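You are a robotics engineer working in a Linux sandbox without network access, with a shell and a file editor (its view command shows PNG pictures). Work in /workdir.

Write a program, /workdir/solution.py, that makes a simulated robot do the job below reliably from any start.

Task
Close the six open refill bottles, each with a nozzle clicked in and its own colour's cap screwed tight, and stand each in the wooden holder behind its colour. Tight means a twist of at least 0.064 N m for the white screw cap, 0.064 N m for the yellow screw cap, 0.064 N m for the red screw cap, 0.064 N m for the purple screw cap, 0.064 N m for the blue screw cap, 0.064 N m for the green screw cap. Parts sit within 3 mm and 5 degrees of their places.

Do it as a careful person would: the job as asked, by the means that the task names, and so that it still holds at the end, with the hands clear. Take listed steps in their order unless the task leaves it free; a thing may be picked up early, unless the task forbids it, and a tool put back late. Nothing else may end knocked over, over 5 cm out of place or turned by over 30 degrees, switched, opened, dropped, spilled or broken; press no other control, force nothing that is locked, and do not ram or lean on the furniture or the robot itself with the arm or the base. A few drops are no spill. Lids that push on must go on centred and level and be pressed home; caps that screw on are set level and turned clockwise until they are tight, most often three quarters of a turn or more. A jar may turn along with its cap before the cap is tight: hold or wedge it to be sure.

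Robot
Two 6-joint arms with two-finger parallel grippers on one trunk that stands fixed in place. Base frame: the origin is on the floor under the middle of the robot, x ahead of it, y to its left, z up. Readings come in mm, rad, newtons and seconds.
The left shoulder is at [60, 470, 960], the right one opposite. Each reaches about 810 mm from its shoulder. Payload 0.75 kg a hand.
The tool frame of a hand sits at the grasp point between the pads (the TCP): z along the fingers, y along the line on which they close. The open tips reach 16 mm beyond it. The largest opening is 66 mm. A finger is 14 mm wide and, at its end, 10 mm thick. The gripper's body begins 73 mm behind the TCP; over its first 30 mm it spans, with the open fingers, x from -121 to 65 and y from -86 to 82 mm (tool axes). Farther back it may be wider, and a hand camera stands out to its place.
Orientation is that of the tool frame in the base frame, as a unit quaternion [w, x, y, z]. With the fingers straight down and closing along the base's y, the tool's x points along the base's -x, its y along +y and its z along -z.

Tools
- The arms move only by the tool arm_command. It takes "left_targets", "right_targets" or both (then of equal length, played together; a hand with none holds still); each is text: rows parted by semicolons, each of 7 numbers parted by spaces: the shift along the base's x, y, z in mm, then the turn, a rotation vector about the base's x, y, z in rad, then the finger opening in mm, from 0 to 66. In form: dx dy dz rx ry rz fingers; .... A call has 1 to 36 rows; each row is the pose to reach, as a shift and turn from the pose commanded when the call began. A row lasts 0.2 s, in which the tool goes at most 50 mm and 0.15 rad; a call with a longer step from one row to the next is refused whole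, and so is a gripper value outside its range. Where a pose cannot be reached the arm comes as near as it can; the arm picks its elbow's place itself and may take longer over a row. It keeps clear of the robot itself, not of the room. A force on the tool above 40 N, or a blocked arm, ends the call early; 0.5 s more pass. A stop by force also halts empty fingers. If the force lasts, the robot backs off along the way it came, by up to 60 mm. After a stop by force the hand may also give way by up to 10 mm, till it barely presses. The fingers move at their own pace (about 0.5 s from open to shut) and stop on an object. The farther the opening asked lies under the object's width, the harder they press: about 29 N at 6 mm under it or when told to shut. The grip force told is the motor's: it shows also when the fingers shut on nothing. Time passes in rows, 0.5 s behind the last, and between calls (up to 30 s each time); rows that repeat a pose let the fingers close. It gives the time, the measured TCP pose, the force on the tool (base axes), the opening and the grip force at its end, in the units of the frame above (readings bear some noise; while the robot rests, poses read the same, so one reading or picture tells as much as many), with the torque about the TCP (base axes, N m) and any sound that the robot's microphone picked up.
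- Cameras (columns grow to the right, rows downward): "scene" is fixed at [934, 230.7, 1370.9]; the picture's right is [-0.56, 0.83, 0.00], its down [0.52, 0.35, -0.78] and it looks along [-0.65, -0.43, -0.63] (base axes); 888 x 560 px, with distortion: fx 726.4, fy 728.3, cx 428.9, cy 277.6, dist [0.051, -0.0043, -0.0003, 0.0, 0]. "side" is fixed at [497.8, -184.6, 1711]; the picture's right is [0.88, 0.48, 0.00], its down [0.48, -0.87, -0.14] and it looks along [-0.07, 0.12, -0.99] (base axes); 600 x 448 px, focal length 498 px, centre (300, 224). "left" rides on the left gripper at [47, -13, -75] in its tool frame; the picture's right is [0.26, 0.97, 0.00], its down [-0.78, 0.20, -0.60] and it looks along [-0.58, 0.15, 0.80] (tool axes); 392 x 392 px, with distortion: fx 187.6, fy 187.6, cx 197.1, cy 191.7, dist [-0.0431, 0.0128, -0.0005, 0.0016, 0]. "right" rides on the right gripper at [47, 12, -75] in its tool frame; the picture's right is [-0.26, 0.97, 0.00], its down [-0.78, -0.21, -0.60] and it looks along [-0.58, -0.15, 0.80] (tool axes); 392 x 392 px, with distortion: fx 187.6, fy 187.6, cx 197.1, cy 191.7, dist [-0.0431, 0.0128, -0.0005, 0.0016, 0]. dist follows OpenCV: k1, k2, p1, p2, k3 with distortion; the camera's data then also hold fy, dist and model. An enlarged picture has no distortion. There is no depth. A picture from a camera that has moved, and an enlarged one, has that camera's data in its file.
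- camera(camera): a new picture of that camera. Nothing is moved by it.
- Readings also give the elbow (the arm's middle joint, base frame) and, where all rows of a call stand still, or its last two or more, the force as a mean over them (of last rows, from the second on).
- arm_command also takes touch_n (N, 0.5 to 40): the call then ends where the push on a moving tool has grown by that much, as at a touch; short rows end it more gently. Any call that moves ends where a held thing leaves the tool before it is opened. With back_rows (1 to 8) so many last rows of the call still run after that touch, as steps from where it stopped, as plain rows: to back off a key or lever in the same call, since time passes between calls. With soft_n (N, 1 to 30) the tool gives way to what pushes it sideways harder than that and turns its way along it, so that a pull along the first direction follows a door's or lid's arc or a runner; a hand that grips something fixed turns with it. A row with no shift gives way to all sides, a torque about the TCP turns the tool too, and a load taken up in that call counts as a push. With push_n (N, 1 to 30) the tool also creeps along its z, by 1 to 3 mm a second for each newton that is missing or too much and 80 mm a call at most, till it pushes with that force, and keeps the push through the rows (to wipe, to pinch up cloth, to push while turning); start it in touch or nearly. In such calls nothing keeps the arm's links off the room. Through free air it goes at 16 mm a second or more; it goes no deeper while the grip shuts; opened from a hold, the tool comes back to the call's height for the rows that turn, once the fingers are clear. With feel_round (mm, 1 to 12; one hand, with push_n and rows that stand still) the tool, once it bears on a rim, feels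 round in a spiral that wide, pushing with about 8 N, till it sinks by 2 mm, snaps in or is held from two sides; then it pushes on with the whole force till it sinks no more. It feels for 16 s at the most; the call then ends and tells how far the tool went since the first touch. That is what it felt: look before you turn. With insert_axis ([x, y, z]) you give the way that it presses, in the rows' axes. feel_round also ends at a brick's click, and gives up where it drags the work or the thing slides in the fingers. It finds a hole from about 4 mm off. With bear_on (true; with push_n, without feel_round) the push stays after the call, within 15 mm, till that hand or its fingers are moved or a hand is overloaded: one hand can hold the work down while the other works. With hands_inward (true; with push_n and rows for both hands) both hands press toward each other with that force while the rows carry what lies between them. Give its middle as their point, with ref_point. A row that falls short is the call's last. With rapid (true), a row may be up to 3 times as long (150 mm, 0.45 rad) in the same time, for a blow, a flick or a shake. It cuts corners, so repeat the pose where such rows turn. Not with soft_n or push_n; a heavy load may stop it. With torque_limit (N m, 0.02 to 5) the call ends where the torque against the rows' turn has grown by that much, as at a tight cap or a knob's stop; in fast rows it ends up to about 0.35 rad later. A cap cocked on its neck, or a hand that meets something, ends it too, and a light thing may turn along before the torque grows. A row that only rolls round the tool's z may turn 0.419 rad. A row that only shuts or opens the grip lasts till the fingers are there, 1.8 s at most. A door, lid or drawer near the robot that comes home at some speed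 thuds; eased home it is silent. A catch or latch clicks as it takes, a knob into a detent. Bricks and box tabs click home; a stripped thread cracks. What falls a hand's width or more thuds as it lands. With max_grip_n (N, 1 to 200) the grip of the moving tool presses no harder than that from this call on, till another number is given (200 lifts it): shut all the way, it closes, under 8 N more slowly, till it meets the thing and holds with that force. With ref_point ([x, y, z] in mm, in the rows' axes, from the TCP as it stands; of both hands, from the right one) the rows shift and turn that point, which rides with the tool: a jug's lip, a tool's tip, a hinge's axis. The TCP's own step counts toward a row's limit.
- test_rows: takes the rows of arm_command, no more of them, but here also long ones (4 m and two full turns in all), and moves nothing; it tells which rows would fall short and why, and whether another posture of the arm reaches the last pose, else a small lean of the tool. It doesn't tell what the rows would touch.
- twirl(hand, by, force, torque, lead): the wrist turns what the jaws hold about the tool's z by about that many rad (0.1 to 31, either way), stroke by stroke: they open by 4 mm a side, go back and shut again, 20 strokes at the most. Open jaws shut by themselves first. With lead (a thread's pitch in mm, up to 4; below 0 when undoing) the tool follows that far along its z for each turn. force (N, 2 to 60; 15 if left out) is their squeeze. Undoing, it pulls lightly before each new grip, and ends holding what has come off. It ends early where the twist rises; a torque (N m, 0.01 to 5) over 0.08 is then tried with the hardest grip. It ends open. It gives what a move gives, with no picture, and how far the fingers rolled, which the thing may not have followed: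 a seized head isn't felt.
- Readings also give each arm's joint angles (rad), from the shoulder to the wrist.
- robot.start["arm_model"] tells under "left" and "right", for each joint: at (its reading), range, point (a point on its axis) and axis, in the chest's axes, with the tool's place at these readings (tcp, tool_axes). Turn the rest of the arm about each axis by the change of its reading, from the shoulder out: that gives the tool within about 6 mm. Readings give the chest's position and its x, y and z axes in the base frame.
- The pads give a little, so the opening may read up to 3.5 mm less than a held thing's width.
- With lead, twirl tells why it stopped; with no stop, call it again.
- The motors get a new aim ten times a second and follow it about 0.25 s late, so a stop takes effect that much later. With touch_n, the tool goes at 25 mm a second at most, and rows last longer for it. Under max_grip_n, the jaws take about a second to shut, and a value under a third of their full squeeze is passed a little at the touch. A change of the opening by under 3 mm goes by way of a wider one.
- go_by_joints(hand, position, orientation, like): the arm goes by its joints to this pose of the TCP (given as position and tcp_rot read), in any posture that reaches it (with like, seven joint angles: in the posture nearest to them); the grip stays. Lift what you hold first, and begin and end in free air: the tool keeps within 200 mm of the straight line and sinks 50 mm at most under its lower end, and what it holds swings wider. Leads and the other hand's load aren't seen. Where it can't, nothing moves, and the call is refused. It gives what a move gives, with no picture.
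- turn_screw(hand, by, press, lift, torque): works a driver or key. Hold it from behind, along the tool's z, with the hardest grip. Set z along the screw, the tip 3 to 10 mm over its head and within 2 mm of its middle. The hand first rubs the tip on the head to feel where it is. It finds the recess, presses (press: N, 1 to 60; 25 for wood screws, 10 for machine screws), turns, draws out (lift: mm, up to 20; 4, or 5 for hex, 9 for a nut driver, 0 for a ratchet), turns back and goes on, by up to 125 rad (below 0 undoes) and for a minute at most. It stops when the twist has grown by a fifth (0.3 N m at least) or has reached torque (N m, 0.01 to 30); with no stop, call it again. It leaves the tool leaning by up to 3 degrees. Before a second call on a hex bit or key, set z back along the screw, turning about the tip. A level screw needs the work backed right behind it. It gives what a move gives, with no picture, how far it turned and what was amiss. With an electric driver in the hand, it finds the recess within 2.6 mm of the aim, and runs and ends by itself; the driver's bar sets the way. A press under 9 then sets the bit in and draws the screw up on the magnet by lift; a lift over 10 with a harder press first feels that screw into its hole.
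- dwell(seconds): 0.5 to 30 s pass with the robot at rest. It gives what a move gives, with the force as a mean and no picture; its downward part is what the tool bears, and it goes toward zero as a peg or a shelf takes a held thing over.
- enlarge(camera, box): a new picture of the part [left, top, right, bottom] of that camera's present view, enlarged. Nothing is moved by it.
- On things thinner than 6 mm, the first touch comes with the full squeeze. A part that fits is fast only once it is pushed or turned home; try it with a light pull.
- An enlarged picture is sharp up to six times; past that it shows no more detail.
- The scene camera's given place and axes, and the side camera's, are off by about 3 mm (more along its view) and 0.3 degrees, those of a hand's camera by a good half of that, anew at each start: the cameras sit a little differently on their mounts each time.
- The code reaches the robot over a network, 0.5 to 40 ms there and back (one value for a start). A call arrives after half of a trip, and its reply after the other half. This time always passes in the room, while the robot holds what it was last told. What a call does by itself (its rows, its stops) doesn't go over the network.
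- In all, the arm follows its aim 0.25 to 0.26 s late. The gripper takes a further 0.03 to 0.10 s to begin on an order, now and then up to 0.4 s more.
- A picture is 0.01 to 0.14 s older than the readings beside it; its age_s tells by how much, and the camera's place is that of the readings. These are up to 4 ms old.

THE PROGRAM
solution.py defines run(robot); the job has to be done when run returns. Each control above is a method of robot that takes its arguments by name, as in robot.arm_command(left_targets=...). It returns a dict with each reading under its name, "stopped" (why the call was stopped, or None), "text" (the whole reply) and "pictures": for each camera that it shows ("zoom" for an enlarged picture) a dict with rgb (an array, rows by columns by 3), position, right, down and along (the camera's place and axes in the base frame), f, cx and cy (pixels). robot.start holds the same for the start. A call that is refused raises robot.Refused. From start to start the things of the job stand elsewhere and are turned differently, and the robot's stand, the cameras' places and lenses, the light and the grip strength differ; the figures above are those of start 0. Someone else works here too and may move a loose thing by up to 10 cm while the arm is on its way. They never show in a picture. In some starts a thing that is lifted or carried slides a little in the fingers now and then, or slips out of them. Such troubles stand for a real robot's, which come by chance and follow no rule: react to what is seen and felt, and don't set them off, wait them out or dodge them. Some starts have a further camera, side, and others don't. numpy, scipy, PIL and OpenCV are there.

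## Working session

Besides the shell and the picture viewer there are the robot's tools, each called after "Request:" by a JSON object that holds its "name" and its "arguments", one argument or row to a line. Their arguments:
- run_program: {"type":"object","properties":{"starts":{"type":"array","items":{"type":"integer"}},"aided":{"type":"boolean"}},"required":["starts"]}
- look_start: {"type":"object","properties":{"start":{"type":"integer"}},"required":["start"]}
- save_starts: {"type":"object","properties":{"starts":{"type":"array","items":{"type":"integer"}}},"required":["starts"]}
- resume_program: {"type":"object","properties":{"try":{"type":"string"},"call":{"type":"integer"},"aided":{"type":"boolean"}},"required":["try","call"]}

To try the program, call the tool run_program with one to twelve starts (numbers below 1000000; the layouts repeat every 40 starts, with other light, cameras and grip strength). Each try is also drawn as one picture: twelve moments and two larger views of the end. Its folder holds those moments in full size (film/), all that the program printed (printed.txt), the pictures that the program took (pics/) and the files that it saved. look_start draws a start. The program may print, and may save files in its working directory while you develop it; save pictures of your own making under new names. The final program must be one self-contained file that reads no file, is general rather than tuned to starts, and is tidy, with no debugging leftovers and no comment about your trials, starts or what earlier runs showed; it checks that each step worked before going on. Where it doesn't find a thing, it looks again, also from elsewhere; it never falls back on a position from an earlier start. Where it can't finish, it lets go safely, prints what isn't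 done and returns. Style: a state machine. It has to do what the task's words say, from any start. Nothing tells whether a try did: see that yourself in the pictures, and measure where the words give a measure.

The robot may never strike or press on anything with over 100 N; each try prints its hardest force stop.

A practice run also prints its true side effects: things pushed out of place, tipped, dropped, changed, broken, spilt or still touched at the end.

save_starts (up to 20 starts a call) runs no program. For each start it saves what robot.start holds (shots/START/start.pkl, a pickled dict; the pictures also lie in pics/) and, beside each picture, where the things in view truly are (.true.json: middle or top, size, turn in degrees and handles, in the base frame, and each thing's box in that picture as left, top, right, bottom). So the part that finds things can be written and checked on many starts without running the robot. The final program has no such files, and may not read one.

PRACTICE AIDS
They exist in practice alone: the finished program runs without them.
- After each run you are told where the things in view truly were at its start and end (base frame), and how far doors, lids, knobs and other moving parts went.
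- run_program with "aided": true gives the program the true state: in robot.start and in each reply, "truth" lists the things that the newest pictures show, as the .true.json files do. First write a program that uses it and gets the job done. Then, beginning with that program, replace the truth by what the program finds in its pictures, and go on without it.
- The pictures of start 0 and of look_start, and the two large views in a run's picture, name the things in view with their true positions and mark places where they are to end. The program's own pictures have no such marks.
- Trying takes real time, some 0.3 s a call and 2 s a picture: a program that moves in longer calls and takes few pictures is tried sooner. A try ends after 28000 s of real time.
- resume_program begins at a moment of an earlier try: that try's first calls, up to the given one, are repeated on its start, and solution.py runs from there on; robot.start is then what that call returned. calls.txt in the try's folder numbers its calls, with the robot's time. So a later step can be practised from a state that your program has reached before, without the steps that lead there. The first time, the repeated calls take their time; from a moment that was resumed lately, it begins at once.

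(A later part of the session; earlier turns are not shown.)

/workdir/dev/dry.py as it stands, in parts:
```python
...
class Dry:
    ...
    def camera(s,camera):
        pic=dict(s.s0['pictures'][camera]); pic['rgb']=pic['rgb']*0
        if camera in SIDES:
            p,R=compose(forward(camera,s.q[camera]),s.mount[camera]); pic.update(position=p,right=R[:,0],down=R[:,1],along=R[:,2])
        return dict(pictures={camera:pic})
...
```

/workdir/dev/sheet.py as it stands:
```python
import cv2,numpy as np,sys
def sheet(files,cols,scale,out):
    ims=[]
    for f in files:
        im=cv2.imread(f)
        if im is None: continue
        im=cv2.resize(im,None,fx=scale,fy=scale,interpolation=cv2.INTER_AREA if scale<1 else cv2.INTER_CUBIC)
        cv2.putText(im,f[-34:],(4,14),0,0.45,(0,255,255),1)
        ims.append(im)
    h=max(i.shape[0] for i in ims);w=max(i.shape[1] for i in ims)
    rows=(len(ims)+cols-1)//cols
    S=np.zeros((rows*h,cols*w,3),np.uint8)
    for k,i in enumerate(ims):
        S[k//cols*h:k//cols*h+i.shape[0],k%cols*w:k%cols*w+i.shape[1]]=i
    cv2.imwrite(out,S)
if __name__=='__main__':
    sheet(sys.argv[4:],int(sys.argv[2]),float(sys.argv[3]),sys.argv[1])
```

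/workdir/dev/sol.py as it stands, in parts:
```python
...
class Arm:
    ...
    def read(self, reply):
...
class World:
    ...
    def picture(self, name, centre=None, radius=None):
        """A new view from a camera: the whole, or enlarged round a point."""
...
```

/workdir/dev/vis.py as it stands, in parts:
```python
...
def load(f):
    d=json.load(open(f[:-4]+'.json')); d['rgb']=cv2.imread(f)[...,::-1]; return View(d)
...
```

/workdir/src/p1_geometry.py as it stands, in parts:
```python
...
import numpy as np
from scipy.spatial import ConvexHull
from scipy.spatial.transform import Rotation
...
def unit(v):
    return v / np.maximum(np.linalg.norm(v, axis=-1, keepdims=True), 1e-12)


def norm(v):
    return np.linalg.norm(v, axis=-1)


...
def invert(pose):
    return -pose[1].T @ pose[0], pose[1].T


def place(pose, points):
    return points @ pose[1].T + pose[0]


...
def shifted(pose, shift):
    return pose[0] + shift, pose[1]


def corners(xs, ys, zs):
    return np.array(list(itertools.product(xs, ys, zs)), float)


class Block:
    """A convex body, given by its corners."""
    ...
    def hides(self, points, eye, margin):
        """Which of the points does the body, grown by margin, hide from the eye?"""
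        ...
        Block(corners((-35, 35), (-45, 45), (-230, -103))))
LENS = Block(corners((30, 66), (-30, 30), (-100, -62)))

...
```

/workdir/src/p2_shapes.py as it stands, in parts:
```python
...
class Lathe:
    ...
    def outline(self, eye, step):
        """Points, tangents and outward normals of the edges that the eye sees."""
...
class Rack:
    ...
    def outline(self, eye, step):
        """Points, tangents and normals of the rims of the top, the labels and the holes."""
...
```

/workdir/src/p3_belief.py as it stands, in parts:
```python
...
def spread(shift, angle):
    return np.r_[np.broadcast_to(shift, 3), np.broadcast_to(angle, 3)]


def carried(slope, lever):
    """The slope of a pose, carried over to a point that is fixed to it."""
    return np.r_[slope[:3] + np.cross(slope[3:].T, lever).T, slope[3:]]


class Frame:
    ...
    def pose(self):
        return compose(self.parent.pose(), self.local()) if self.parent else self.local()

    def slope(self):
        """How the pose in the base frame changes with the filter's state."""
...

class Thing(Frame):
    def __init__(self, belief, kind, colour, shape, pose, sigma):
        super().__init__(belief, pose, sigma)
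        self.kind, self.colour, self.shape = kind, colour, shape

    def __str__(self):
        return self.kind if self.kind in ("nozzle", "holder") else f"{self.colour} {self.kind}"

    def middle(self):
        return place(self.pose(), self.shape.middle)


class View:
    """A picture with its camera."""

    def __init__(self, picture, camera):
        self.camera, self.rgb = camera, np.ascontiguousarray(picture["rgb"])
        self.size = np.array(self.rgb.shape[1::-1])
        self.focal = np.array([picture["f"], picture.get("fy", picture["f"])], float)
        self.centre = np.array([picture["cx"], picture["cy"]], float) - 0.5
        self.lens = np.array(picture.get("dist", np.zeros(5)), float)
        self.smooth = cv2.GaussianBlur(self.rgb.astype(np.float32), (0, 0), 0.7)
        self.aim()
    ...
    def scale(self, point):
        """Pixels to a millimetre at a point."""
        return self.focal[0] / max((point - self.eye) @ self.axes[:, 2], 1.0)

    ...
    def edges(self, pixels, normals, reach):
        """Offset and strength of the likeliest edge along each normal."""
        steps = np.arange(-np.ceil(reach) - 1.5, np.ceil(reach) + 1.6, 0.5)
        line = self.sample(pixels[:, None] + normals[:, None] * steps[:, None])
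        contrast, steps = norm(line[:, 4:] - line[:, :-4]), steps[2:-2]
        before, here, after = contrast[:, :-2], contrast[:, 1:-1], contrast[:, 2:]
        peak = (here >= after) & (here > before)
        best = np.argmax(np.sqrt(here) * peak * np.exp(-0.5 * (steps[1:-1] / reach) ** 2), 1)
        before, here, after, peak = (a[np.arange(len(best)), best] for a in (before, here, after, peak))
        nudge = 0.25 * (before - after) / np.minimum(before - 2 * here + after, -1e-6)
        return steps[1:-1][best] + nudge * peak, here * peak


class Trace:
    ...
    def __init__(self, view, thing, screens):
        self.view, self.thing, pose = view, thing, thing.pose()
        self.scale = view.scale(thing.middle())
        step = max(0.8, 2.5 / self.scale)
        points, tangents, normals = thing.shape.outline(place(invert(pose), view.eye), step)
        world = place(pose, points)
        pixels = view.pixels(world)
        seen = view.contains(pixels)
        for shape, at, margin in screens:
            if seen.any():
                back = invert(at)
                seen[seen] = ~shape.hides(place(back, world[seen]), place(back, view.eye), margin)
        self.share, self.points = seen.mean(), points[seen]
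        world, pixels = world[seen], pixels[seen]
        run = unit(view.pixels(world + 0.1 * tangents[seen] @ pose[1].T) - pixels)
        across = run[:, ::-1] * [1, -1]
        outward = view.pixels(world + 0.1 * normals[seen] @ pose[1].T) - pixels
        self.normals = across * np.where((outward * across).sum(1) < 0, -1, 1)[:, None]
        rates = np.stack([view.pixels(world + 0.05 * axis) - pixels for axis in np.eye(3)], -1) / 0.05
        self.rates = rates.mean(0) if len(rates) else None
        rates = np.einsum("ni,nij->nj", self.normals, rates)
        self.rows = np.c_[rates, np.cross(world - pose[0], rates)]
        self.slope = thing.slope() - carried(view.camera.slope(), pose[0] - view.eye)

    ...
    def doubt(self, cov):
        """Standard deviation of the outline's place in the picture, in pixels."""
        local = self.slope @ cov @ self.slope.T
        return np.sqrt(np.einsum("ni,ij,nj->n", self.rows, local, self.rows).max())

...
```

View /workdir/view/a.jpg

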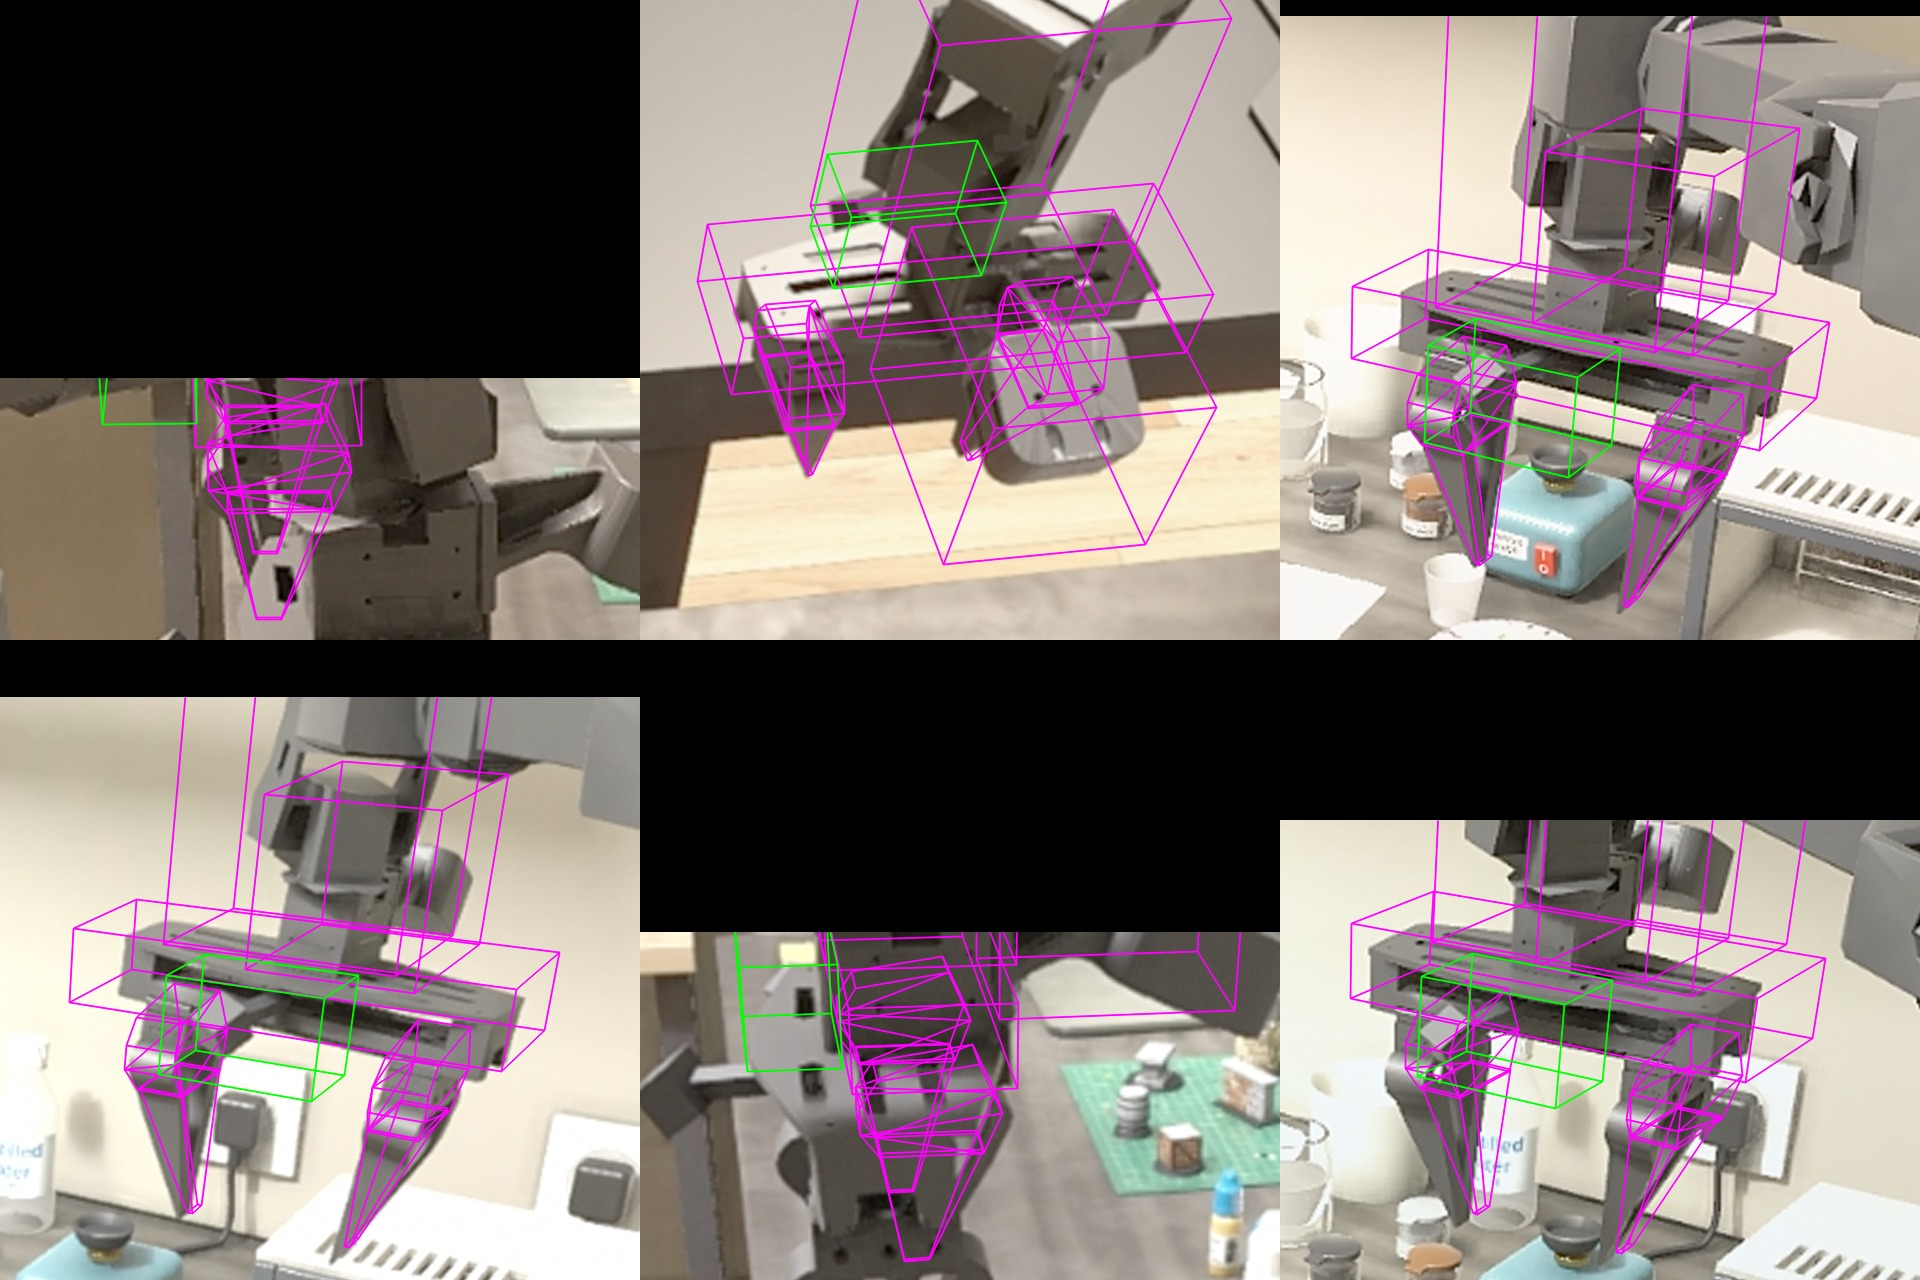

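```bash
cd /workdir/dev; cat > col.py <<'E'
from dv import *
import collections
D=collections.defaultdict(list)
for n in range(40):
    s=pickle.load(open(f'/workdir/shots/{n}/start.pkl','rb'))
    for cam in ('scene','side','left','right'):
        T=json.load(open(f'/workdir/shots/{n}/pics/000_{cam}.true.json'))['things']; im=s['pictures'][cam]['rgb'].astype(float)
        for t in T:
            l,u,r,b=t['box']; w=t['name'].split()
            if min(l,u)<2 or r>im.shape[1]-2 or b>im.shape[0]-2: continue
            if w[-1]=='cap': P=im[int(u+.3*(b-u)):int(u+.75*(b-u)),int(l+.3*(r-l)):int(l+.7*(r-l))+1].reshape(-1,3); D[w[0]].append(np.median(P,0))
            if w[-1]=='holder':
                P=im[u:b,l:r].reshape(-1,3); hsv=cv2.cvtColor(P[None].astype(np.float32)/255,cv2.COLOR_RGB2HSV)[0]
                m=(hsv[:,0]>20)&(hsv[:,0]<50)&(hsv[:,1]>.3)&(hsv[:,2]>.45); m.any() and D['wood'].append(np.median(P[m],0))
                m=(hsv[:,1]<.35)&(hsv[:,2]<.6); D['table'].append(np.median(P[m],0))
for k,v in D.items():
    v=np.array(v); hsv=cv2.cvtColor(v[None].astype(np.float32)/255,cv2.COLOR_RGB2HSV)[0]
    if k=='red': hsv[:,0]=(hsv[:,0]+180)%360-180
    q=np.percentile(hsv,[0,3,10,50,90,97,100],axis=0); print(k,len(v),'H',q[:,0].round(),'S',q[:,1],'V',q[:,2],np.median(v,0))
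E
python3 col.py; python3 sheet.py ../view/s3.jpg 8 0.6 $(for i in 1 2 3 6 9 10 12 16 18 21 22 25 26 28 31 32; do echo ../shots/$i/pics/000_left.png ../shots/$i/pics/000_right.png; done)
```

```text
Traceback (most recent call last):
  File "/workdir/dev/col.py", line 9, in <module>
    l,u,r,b=t['box']; w=t['name'].split()
            ~^^^^^^^
KeyError: 'box'
```

View /workdir/view/s3.jpg

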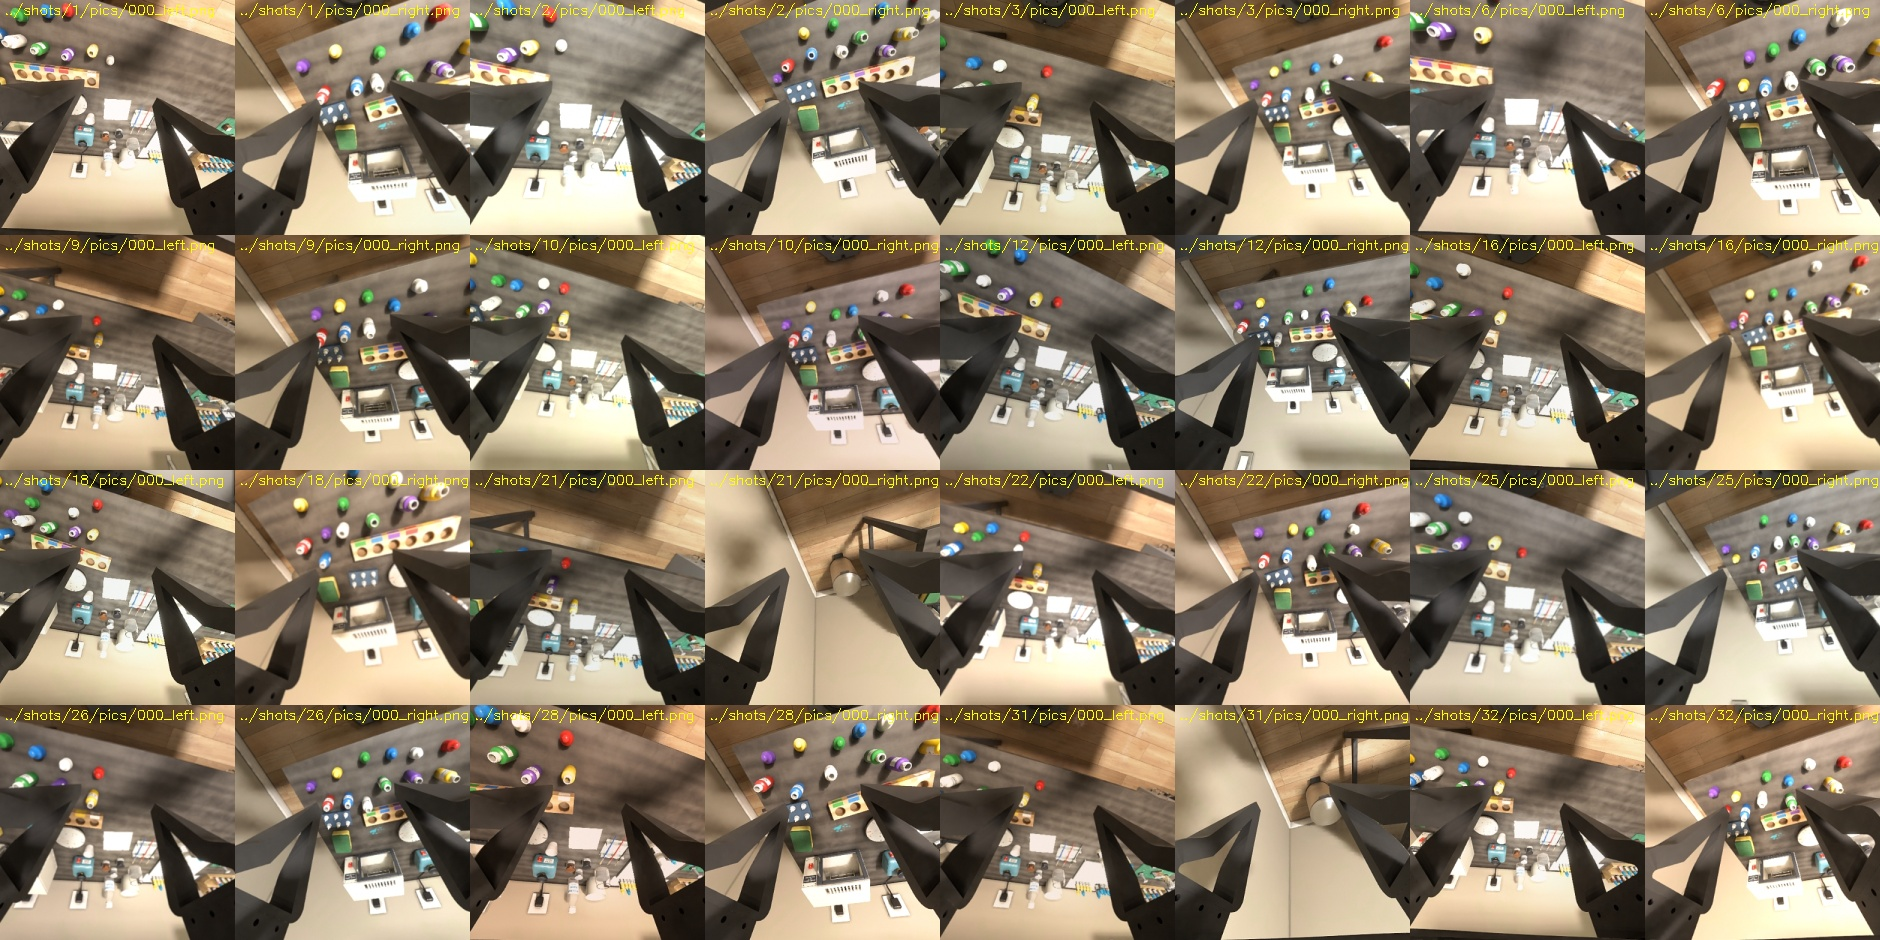

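```bash
cd /workdir/dev; sed -i "s/            l,u,r,b=t\['box'\]; w=/            if 'box' not in t: continue\n            l,u,r,b=t['box']; w=/" col.py; python3 col.py 2>&1 | tail -12; cat > lay.py <<'E'
from dv import *
L={}
for n in range(40):
    T={}
    for cam in ('scene','side','left','right'):
        for t in json.load(open(f'/workdir/shots/{n}/pics/000_{cam}.true.json'))['things']:
            T[(t['name'],tuple(t['centre']))]=t
    L[n]=list(T.values())
pickle.dump(L,open('layouts.pkl','wb'))
import collections
print([len(v) for v in L.values()]); print(collections.Counter(t['name'] for v in L.values() for t in v))
E
python3 lay.py
```

```text
white 142 H [  0.   0.  26.  40. 119. 218. 345.] S [0.   0.   0.   0.08 0.24 0.3  0.39] V [0.41 0.52 0.57 0.93 1.   1.   1.  ] [236.5 232.  223.5]
yellow 114 H [38. 40. 43. 51. 60. 60. 68.] S [0.1  0.2  0.26 0.7  0.87 0.91 0.94] V [0.38 0.49 0.57 0.94 1.   1.   1.  ] [240.25 220.5   73.25]
red 136 H [ 2.  3.  4.  5.  7.  8. 10.] S [0.57 0.7  0.72 0.79 0.84 0.87 0.93] V [0.33 0.41 0.47 0.74 0.98 1.   1.  ] [189.5   51.75  37.5 ]
purple 113 H [261. 266. 268. 276. 286. 296. 305.] S [0.15 0.38 0.43 0.5  0.54 0.55 0.57] V [0.2  0.22 0.32 0.64 0.87 0.97 0.98] [126.5  82.  164. ]
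wood 134 H [26. 29. 31. 33. 35. 36. 41.] S [0.35 0.36 0.37 0.44 0.48 0.5  0.51] V [0.57 0.63 0.69 0.77 0.88 0.93 0.96] [195.75 158.   110.  ]
table 134 H [19. 23. 25. 31. 38. 42. 72.] S [0.08 0.09 0.13 0.21 0.28 0.3  0.32] V [0.21 0.24 0.27 0.37 0.45 0.47 0.52] [95. 86. 74.]
[16, 16, 16, 16, 16, 16, 16, 16, 16, 16, 16, 16, 16, 16, 16, 16, 16, 16, 16, 16, 16, 16, 16, 16, 16, 16, 16, 16, 16, 16, 16, 16, 16, 16, 16, 16, 16, 16, 16, 16]
Counter({'dropper nozzle': 200, 'wooden bottle holder': 40, 'white refill bottle': 40, 'yellow refill bottle': 40, 'red refill bottle': 40, 'purple refill bottle': 40, 'blue refill bottle': 40, 'green refill bottle': 40, 'white screw cap': 40, 'yellow screw cap': 40, 'red screw cap': 40, 'purple screw cap': 40})
```

```bash
cd /workdir; python3 - <<'E'
import pickle,numpy as np
L=pickle.load(open('dev/layouts.pkl','rb'))
for n in (16,17,32): print([ (t['centre'],t['size'],t['yaw'],t['tilt'],t['foot_top_z']) for t in L[n] if t['tilt']>2])
for n in range(40):
    s=pickle.load(open(f'shots/{n}/start.pkl','rb')); p=s['pictures']['scene']; h=[t for t in L[n] if 'holder' in t['name']][0]
    print(n,np.round(p['position']).astype(int),round(p['f']),p['rgb'].shape[:2],np.array(h['centre'][:2],int),end=' | ' if n%3!=2 else '\n')
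E
python3 - <<'E'
s=open('/workdir/src/p3_belief.py').read()
i=s.index('class Thing(Frame)')
open('/workdir/src/p3_belief.py','w').write(s[:i]+'''class Thing(Frame):
    """A part of the job. It is placed once it has been found, and seen until a picture lacks it."""

    def __init__(self, belief, kind, colour, shape):
        super().__init__(belief, (np.zeros(3), np.eye(3)), np.zeros(6))
        self.kind, self.colour, self.shape = kind, colour, shape
        self.placed = self.seen = False

    def __str__(self):
        return self.kind if self.kind in ("nozzle", "holder") else f"{self.colour} {self.kind}"

    def middle(self):
        return place(self.pose(), self.shape.middle)

    def lean(self):
        return np.arccos(np.clip(self.pose()[1][2, 2], -1, 1))

    def rides_on(self, carrier):
        return self.parent is carrier or isinstance(self.parent, Thing) and self.parent.rides_on(carrier)


''')
E
cat > src/p3c_views.py <<'E'
# ---------------------------------------------------------------------------
# Pictures, and the outlines that things make in them.
# ---------------------------------------------------------------------------

HUES = {"red": (5, 22), "yellow": (55, 22), "green": (122, 42), "blue": (210, 28), "purple": (276, 34)}
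COLOURS = (*HUES, "white")


def ramp(value, low, high):
    return np.clip((value - low) / (high - low), 0, 1)


def tint(rgb, colour):
    """How much each pixel is of a colour, from 0 to 1."""
    hue, saturation, value = cv2.split(cv2.cvtColor(rgb / 255, cv2.COLOR_RGB2HSV))
    if colour == "white":
        ground = cv2.morphologyEx(value, cv2.MORPH_OPEN, np.ones((45, 45)))
        return ramp(saturation, 0.42, 0.3) * ramp(value / (ground + 0.05), 1.05, 1.4)
    if colour in HUES:
        middle, width = HUES[colour]
        depth = np.maximum(ramp(saturation, 0.25, 0.45), ramp(saturation, 0.1, 0.25) * ramp(value, 0.85, 1))
        return ramp(abs((hue - middle + 180) % 360 - 180), width, 0.6 * width) * depth * ramp(value, 0.05, 0.15)
    return np.ones_like(value)


def grain(rgb):
    """The direction of the edges, as a vector of twice its angle and of a length under 1."""
    across, down = (cv2.Sobel(rgb, -1, 1 - k, k) / 8 for k in (0, 1))
    uu, vv, uv = (across ** 2).sum(2), (down ** 2).sum(2), (across * down).sum(2)
    return cv2.GaussianBlur(np.dstack([uu - vv, 2 * uv]) / (uu + vv + 40)[..., None], (0, 0), 0.6)


def sample(image, pixels):
    return cv2.remap(image, pixels.astype(np.float32), None, cv2.INTER_LINEAR)


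def lattice(reach, step):
    """A square grid of plane offsets."""
    run = np.arange(-int(reach / step), int(reach / step) + 1) * step
    return np.dstack(np.meshgrid(run, run))


class View:
    """A picture with its camera."""

    def __init__(self, picture, camera):
        self.camera, self.rgb = camera, np.ascontiguousarray(picture["rgb"])
        self.size = np.array(self.rgb.shape[1::-1])
        self.focal = np.array([picture["f"], picture.get("fy", picture["f"])], float)
        self.centre = np.array([picture["cx"], picture["cy"]], float) - 0.5
        self.lens = np.array(picture.get("dist", np.zeros(5)), float)
        self.smooth = cv2.GaussianBlur(self.rgb.astype(np.float32), (0, 0), 0.7)
        self.layers = {}
        self.aim()

    def aim(self):
        self.eye, self.axes = self.camera.pose()

    def pixels(self, points):
        local = (points - self.eye) @ self.axes
        depth = np.maximum(local[..., 2], 1.0)
        u, v = local[..., 0] / depth, local[..., 1] / depth
        if self.lens.any():
            k1, k2, p1, p2, k3 = self.lens
            r2 = np.minimum(u * u + v * v, 3)
            gain = 1 + r2 * (k1 + r2 * (k2 + r2 * k3))
            u, v = (u * gain + 2 * p1 * u * v + p2 * (r2 + 2 * u * u),
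                    v * gain + p1 * (r2 + 2 * v * v) + 2 * p2 * u * v)
        return np.stack([u, v], -1) * self.focal + self.centre

    def scale(self, point):
        """Pixels to a millimetre at a point."""
        return self.focal[0] / max((point - self.eye) @ self.axes[:, 2], 1.0)

    def contains(self, pixels, margin=3):
        return ((pixels > margin) & (pixels < self.size - 1 - margin)).all(-1)

    def layer(self, name, shrink):
        """The picture at a smaller size: as it is ("rgb"), its "grain", or the tint of a colour."""
        if (name, shrink) not in self.layers:
            if name == "rgb":
                small = cv2.resize(self.rgb.astype(np.float32), None, None, 1 / shrink, 1 / shrink, cv2.INTER_AREA)
                image = cv2.GaussianBlur(small, (0, 0), 0.6)
            else:
                rgb = self.layer("rgb", shrink)
                image = grain(rgb) if name == "grain" else tint(rgb, name)
            self.layers[name, shrink] = image
        return self.layers[name, shrink]

    def probe(self, name, pixels, scale):
        """A layer's values at pixels, made as coarse as suits things of this scale."""
        shrink = 1.5 ** max(0, round(np.log(scale / 1.3) / np.log(1.5)))
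        return sample(self.layer(name, shrink), (pixels + 0.5) / shrink - 0.5)

    def edges(self, pixels, normals, reach):
        """Offset and strength of the likeliest edge along each normal."""
        steps = np.arange(-np.ceil(reach) - 1.5, np.ceil(reach) + 1.6, 0.5)
        line = sample(self.smooth, np.clip(pixels[:, None] + normals[:, None] * steps[:, None], 0, self.size - 1))
        contrast, steps = norm(line[:, 4:] - line[:, :-4]), steps[2:-2]
        before, here, after = contrast[:, :-2], contrast[:, 1:-1], contrast[:, 2:]
        peak = (here >= after) & (here > before)
        best = np.argmax(np.sqrt(here) * peak * np.exp(-0.5 * (steps[1:-1] / reach) ** 2), 1)
        before, here, after, peak = (a[np.arange(len(best)), best] for a in (before, here, after, peak))
        nudge = 0.25 * (before - after) / np.minimum(before - 2 * here + after, -1e-6)
        return steps[1:-1][best] + nudge * peak, here * peak


class Outline:
    """The visible part of the outline that a shape at a pose has in a view."""

    def __init__(self, view, shape, colour, pose, screens=(), step=2.0):
        self.view, self.shape, self.colour, self.pose = view, shape, colour, pose
        self.scale = view.scale(place(pose, shape.middle))
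        points, tangents, normals = shape.outline(place(invert(pose), view.eye), step)
        world = place(pose, points)
        pixels = view.pixels(world)
        seen = view.contains(pixels)
        for screen, at, margin in screens:
            if seen.any():
                back = invert(at)
                seen[seen] = ~screen.hides(place(back, world[seen]), place(back, view.eye), margin)
        self.share, self.points, self.world, self.spots = seen.mean(), points[seen], world[seen], pixels[seen]
        run = unit(self.motion(tangents[seen] @ pose[1].T))
        across = run[:, ::-1] * [1, -1]
        outward = (self.motion(normals[seen] @ pose[1].T) * across).sum(1)
        self.normals = across * np.where(outward < 0, -1, 1)[:, None]
        self.rates = np.stack([self.motion(axis) for axis in np.eye(3)], -1)

    def motion(self, direction):
        """How fast the points move in the picture as they move along a direction."""
        return (self.view.pixels(self.world + 0.05 * direction) - self.spots) / 0.05

    def scores(self, offsets):
        """How well the outline suits edges and colour when it is moved by each row of pixel offsets."""
        pixels, (u, v) = self.spots + offsets, self.normals.T
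        edges = (self.view.probe("grain", pixels, self.scale) * np.c_[u * u - v * v, 2 * u * v]).sum(2).mean(1)
        inside = pixels - self.normals * max(1.8 * self.scale, 1.5)
        return edges * ramp(self.view.probe(self.colour, inside, self.scale).mean(1), 0, self.shape.tinted)

    def score(self):
        return self.scores(np.zeros((1, 1, 2)))[0]

    def slide(self, reach):
        """The best score, and its pose, among level shifts of the shape."""
        shifts = lattice(reach, max(1.0, reach / 16)).reshape(-1, 2)
        scores = self.scores(np.einsum("sj,nij->sni", shifts, self.rates[..., :2], optimize=True))
        return scores.max(), shifted(self.pose, np.r_[shifts[scores.argmax()], 0])


class Trace(Outline):
    """A thing's outline, tied to the filter's state."""

    def __init__(self, view, thing, screens):
        step = max(0.8, 2.5 / view.scale(thing.middle()))
        super().__init__(view, thing.shape, thing.colour, thing.pose(), screens, step)
        self.thing, self.coarse = thing, max(1.0, self.scale / 3)
        rates = np.einsum("ni,nij->nj", self.normals, self.rates)
        self.rows = np.c_[rates, np.cross(self.world - self.pose[0], rates)]
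        self.slope = thing.slope() - carried(view.camera.slope(), self.pose[0] - view.eye)

    def pixels(self):
        return self.view.pixels(place(self.thing.pose(), self.points))

    def doubt(self, cov):
        """Standard deviation of the outline's place in the picture, in pixels."""
        local = self.slope @ cov @ self.slope.T
        return np.sqrt(np.einsum("ni,ij,nj->n", self.rows, local, self.rows).max())

    def evidence(self, offsets, weights, blur):
        """Information on the filter's state from outline offsets that share errors of pose and size."""
        rows = np.c_[self.rows, np.full(len(offsets), self.scale)]
        matrix, vector = rows.T @ (rows * weights[:, None]), rows.T @ (weights * offsets)
        shared = 0.08 + blur / self.scale
        damp = np.linalg.inv(np.eye(7) + matrix * np.r_[spread(shared, 0.003), shared] ** 2)
        return self.slope.T @ (damp @ matrix)[:6, :6] @ self.slope, self.slope.T @ (damp @ vector)[:6]


E
python3 - <<'E'
s=open('/workdir/src/p1_geometry.py').read()
s=s.replace("LENS = Block(corners((30, 66), (-30, 30), (-100, -62)))","LENS = Block(corners((30, 66), (-31, 31), (-103, -70)))")
s=s.replace("from scipy.spatial import ConvexHull","from scipy.optimize import linear_sum_assignment\nfrom scipy.spatial import ConvexHull")
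open('/workdir/src/p1_geometry.py','w').write(s)
E
```

```text
[([412.0, -293.0, 756.0], [15.0, 15.0, 31.0], -44.0, 98, [746.0, 767.0])]
[([445.0, -430.0, 756.0], [15.0, 15.0, 31.0], -151.0, 98, [746.0, 767.0])]
[([456.0, -299.0, 756.0], [15.0, 15.0, 31.0], -68.0, 98, [746.0, 767.0])]
0 [ 934  231 1371] 726 (560, 888) [582 -60] | 1 [ 724  278 1542] 759 (560, 888) [483  59] | 2 [-345 -457 1320] 759 (560, 888) [435 -97]
3 [ 765 -352 1542] 580 (560, 888) [527 -26] | 4 [ 892  351 1348] 759 (560, 888) [529  12] | 5 [ 758  379 1439] 759 (560, 888) [532 -18]
6 [ 784  396 1430] 759 (560, 888) [490  54] | 7 [ 623  254 1548] 759 (560, 888) [493 -20] | 8 [ 744  274 1552] 759 (560, 888) [515   4]
9 [ 734 -512 1498] 575 (560, 888) [591 -30] | 10 [ 589 -571 1494] 681 (560, 888) [530 -29] | 11 [ 768  275 1706] 759 (560, 888) [586   5]
12 [ 757 -473 1491] 599 (560, 888) [480 -45] | 13 [ 948  -82 1524] 711 (560, 888) [629 -66] | 14 [ 760    9 1561] 759 (560, 888) [486 -88]
15 [ 940  271 1476] 675 (560, 888) [571 -14] | 16 [ 834  369 1826] 759 (560, 888) [484 -39] | 17 [ 679  139 1550] 759 (560, 888) [ 477 -134]
18 [ 801 -735 1617] 759 (560, 888) [427  51] | 19 [ 766 -325 1507] 575 (560, 888) [530  62] | 20 [ 760  300 1507] 759 (560, 888) [541 -77]
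21 [-121 -806 1978] 759 (560, 888) [ 633 -103] | 22 [ 844 -605 1313] 664 (560, 888) [542 -76] | 23 [  40 -752 1331] 759 (560, 888) [487 -96]
24 [ 797  267 1569] 759 (560, 888) [513  44] | 25 [ 265 -748 1376] 680 (560, 888) [486 -57] | 26 [-218 -462 1335] 759 (560, 888) [542 -73]
27 [ 711  567 1474] 759 (560, 888) [426  58] | 28 [ 864   48 1460] 759 (560, 888) [474 -63] | 29 [ 836 -239 1546] 759 (560, 888) [ 471 -154]
30 [ 839  420 1439] 572 (560, 888) [577  67] | 31 [ 969 -641 1549] 759 (560, 888) [578  45] | 32 [ 868 -539 1835] 759 (560, 888) [524 -22]
33 [ 889  -29 1520] 759 (560, 888) [531 -94] | 34 [ 925   61 1437] 759 (560, 888) [ 524 -150] | 35 [ 460  602 1384] 759 (560, 888) [426 -56]
36 [-185 -362 1464] 759 (560, 888) [483  48] | 37 [-308 -456 1345] 759 (560, 888) [424 -29] | 38 [ 319 -788 1394] 731 (560, 888) [517 -73]
39 [ 772  326 1408] 759 (560, 888) [428 -91] | 
```

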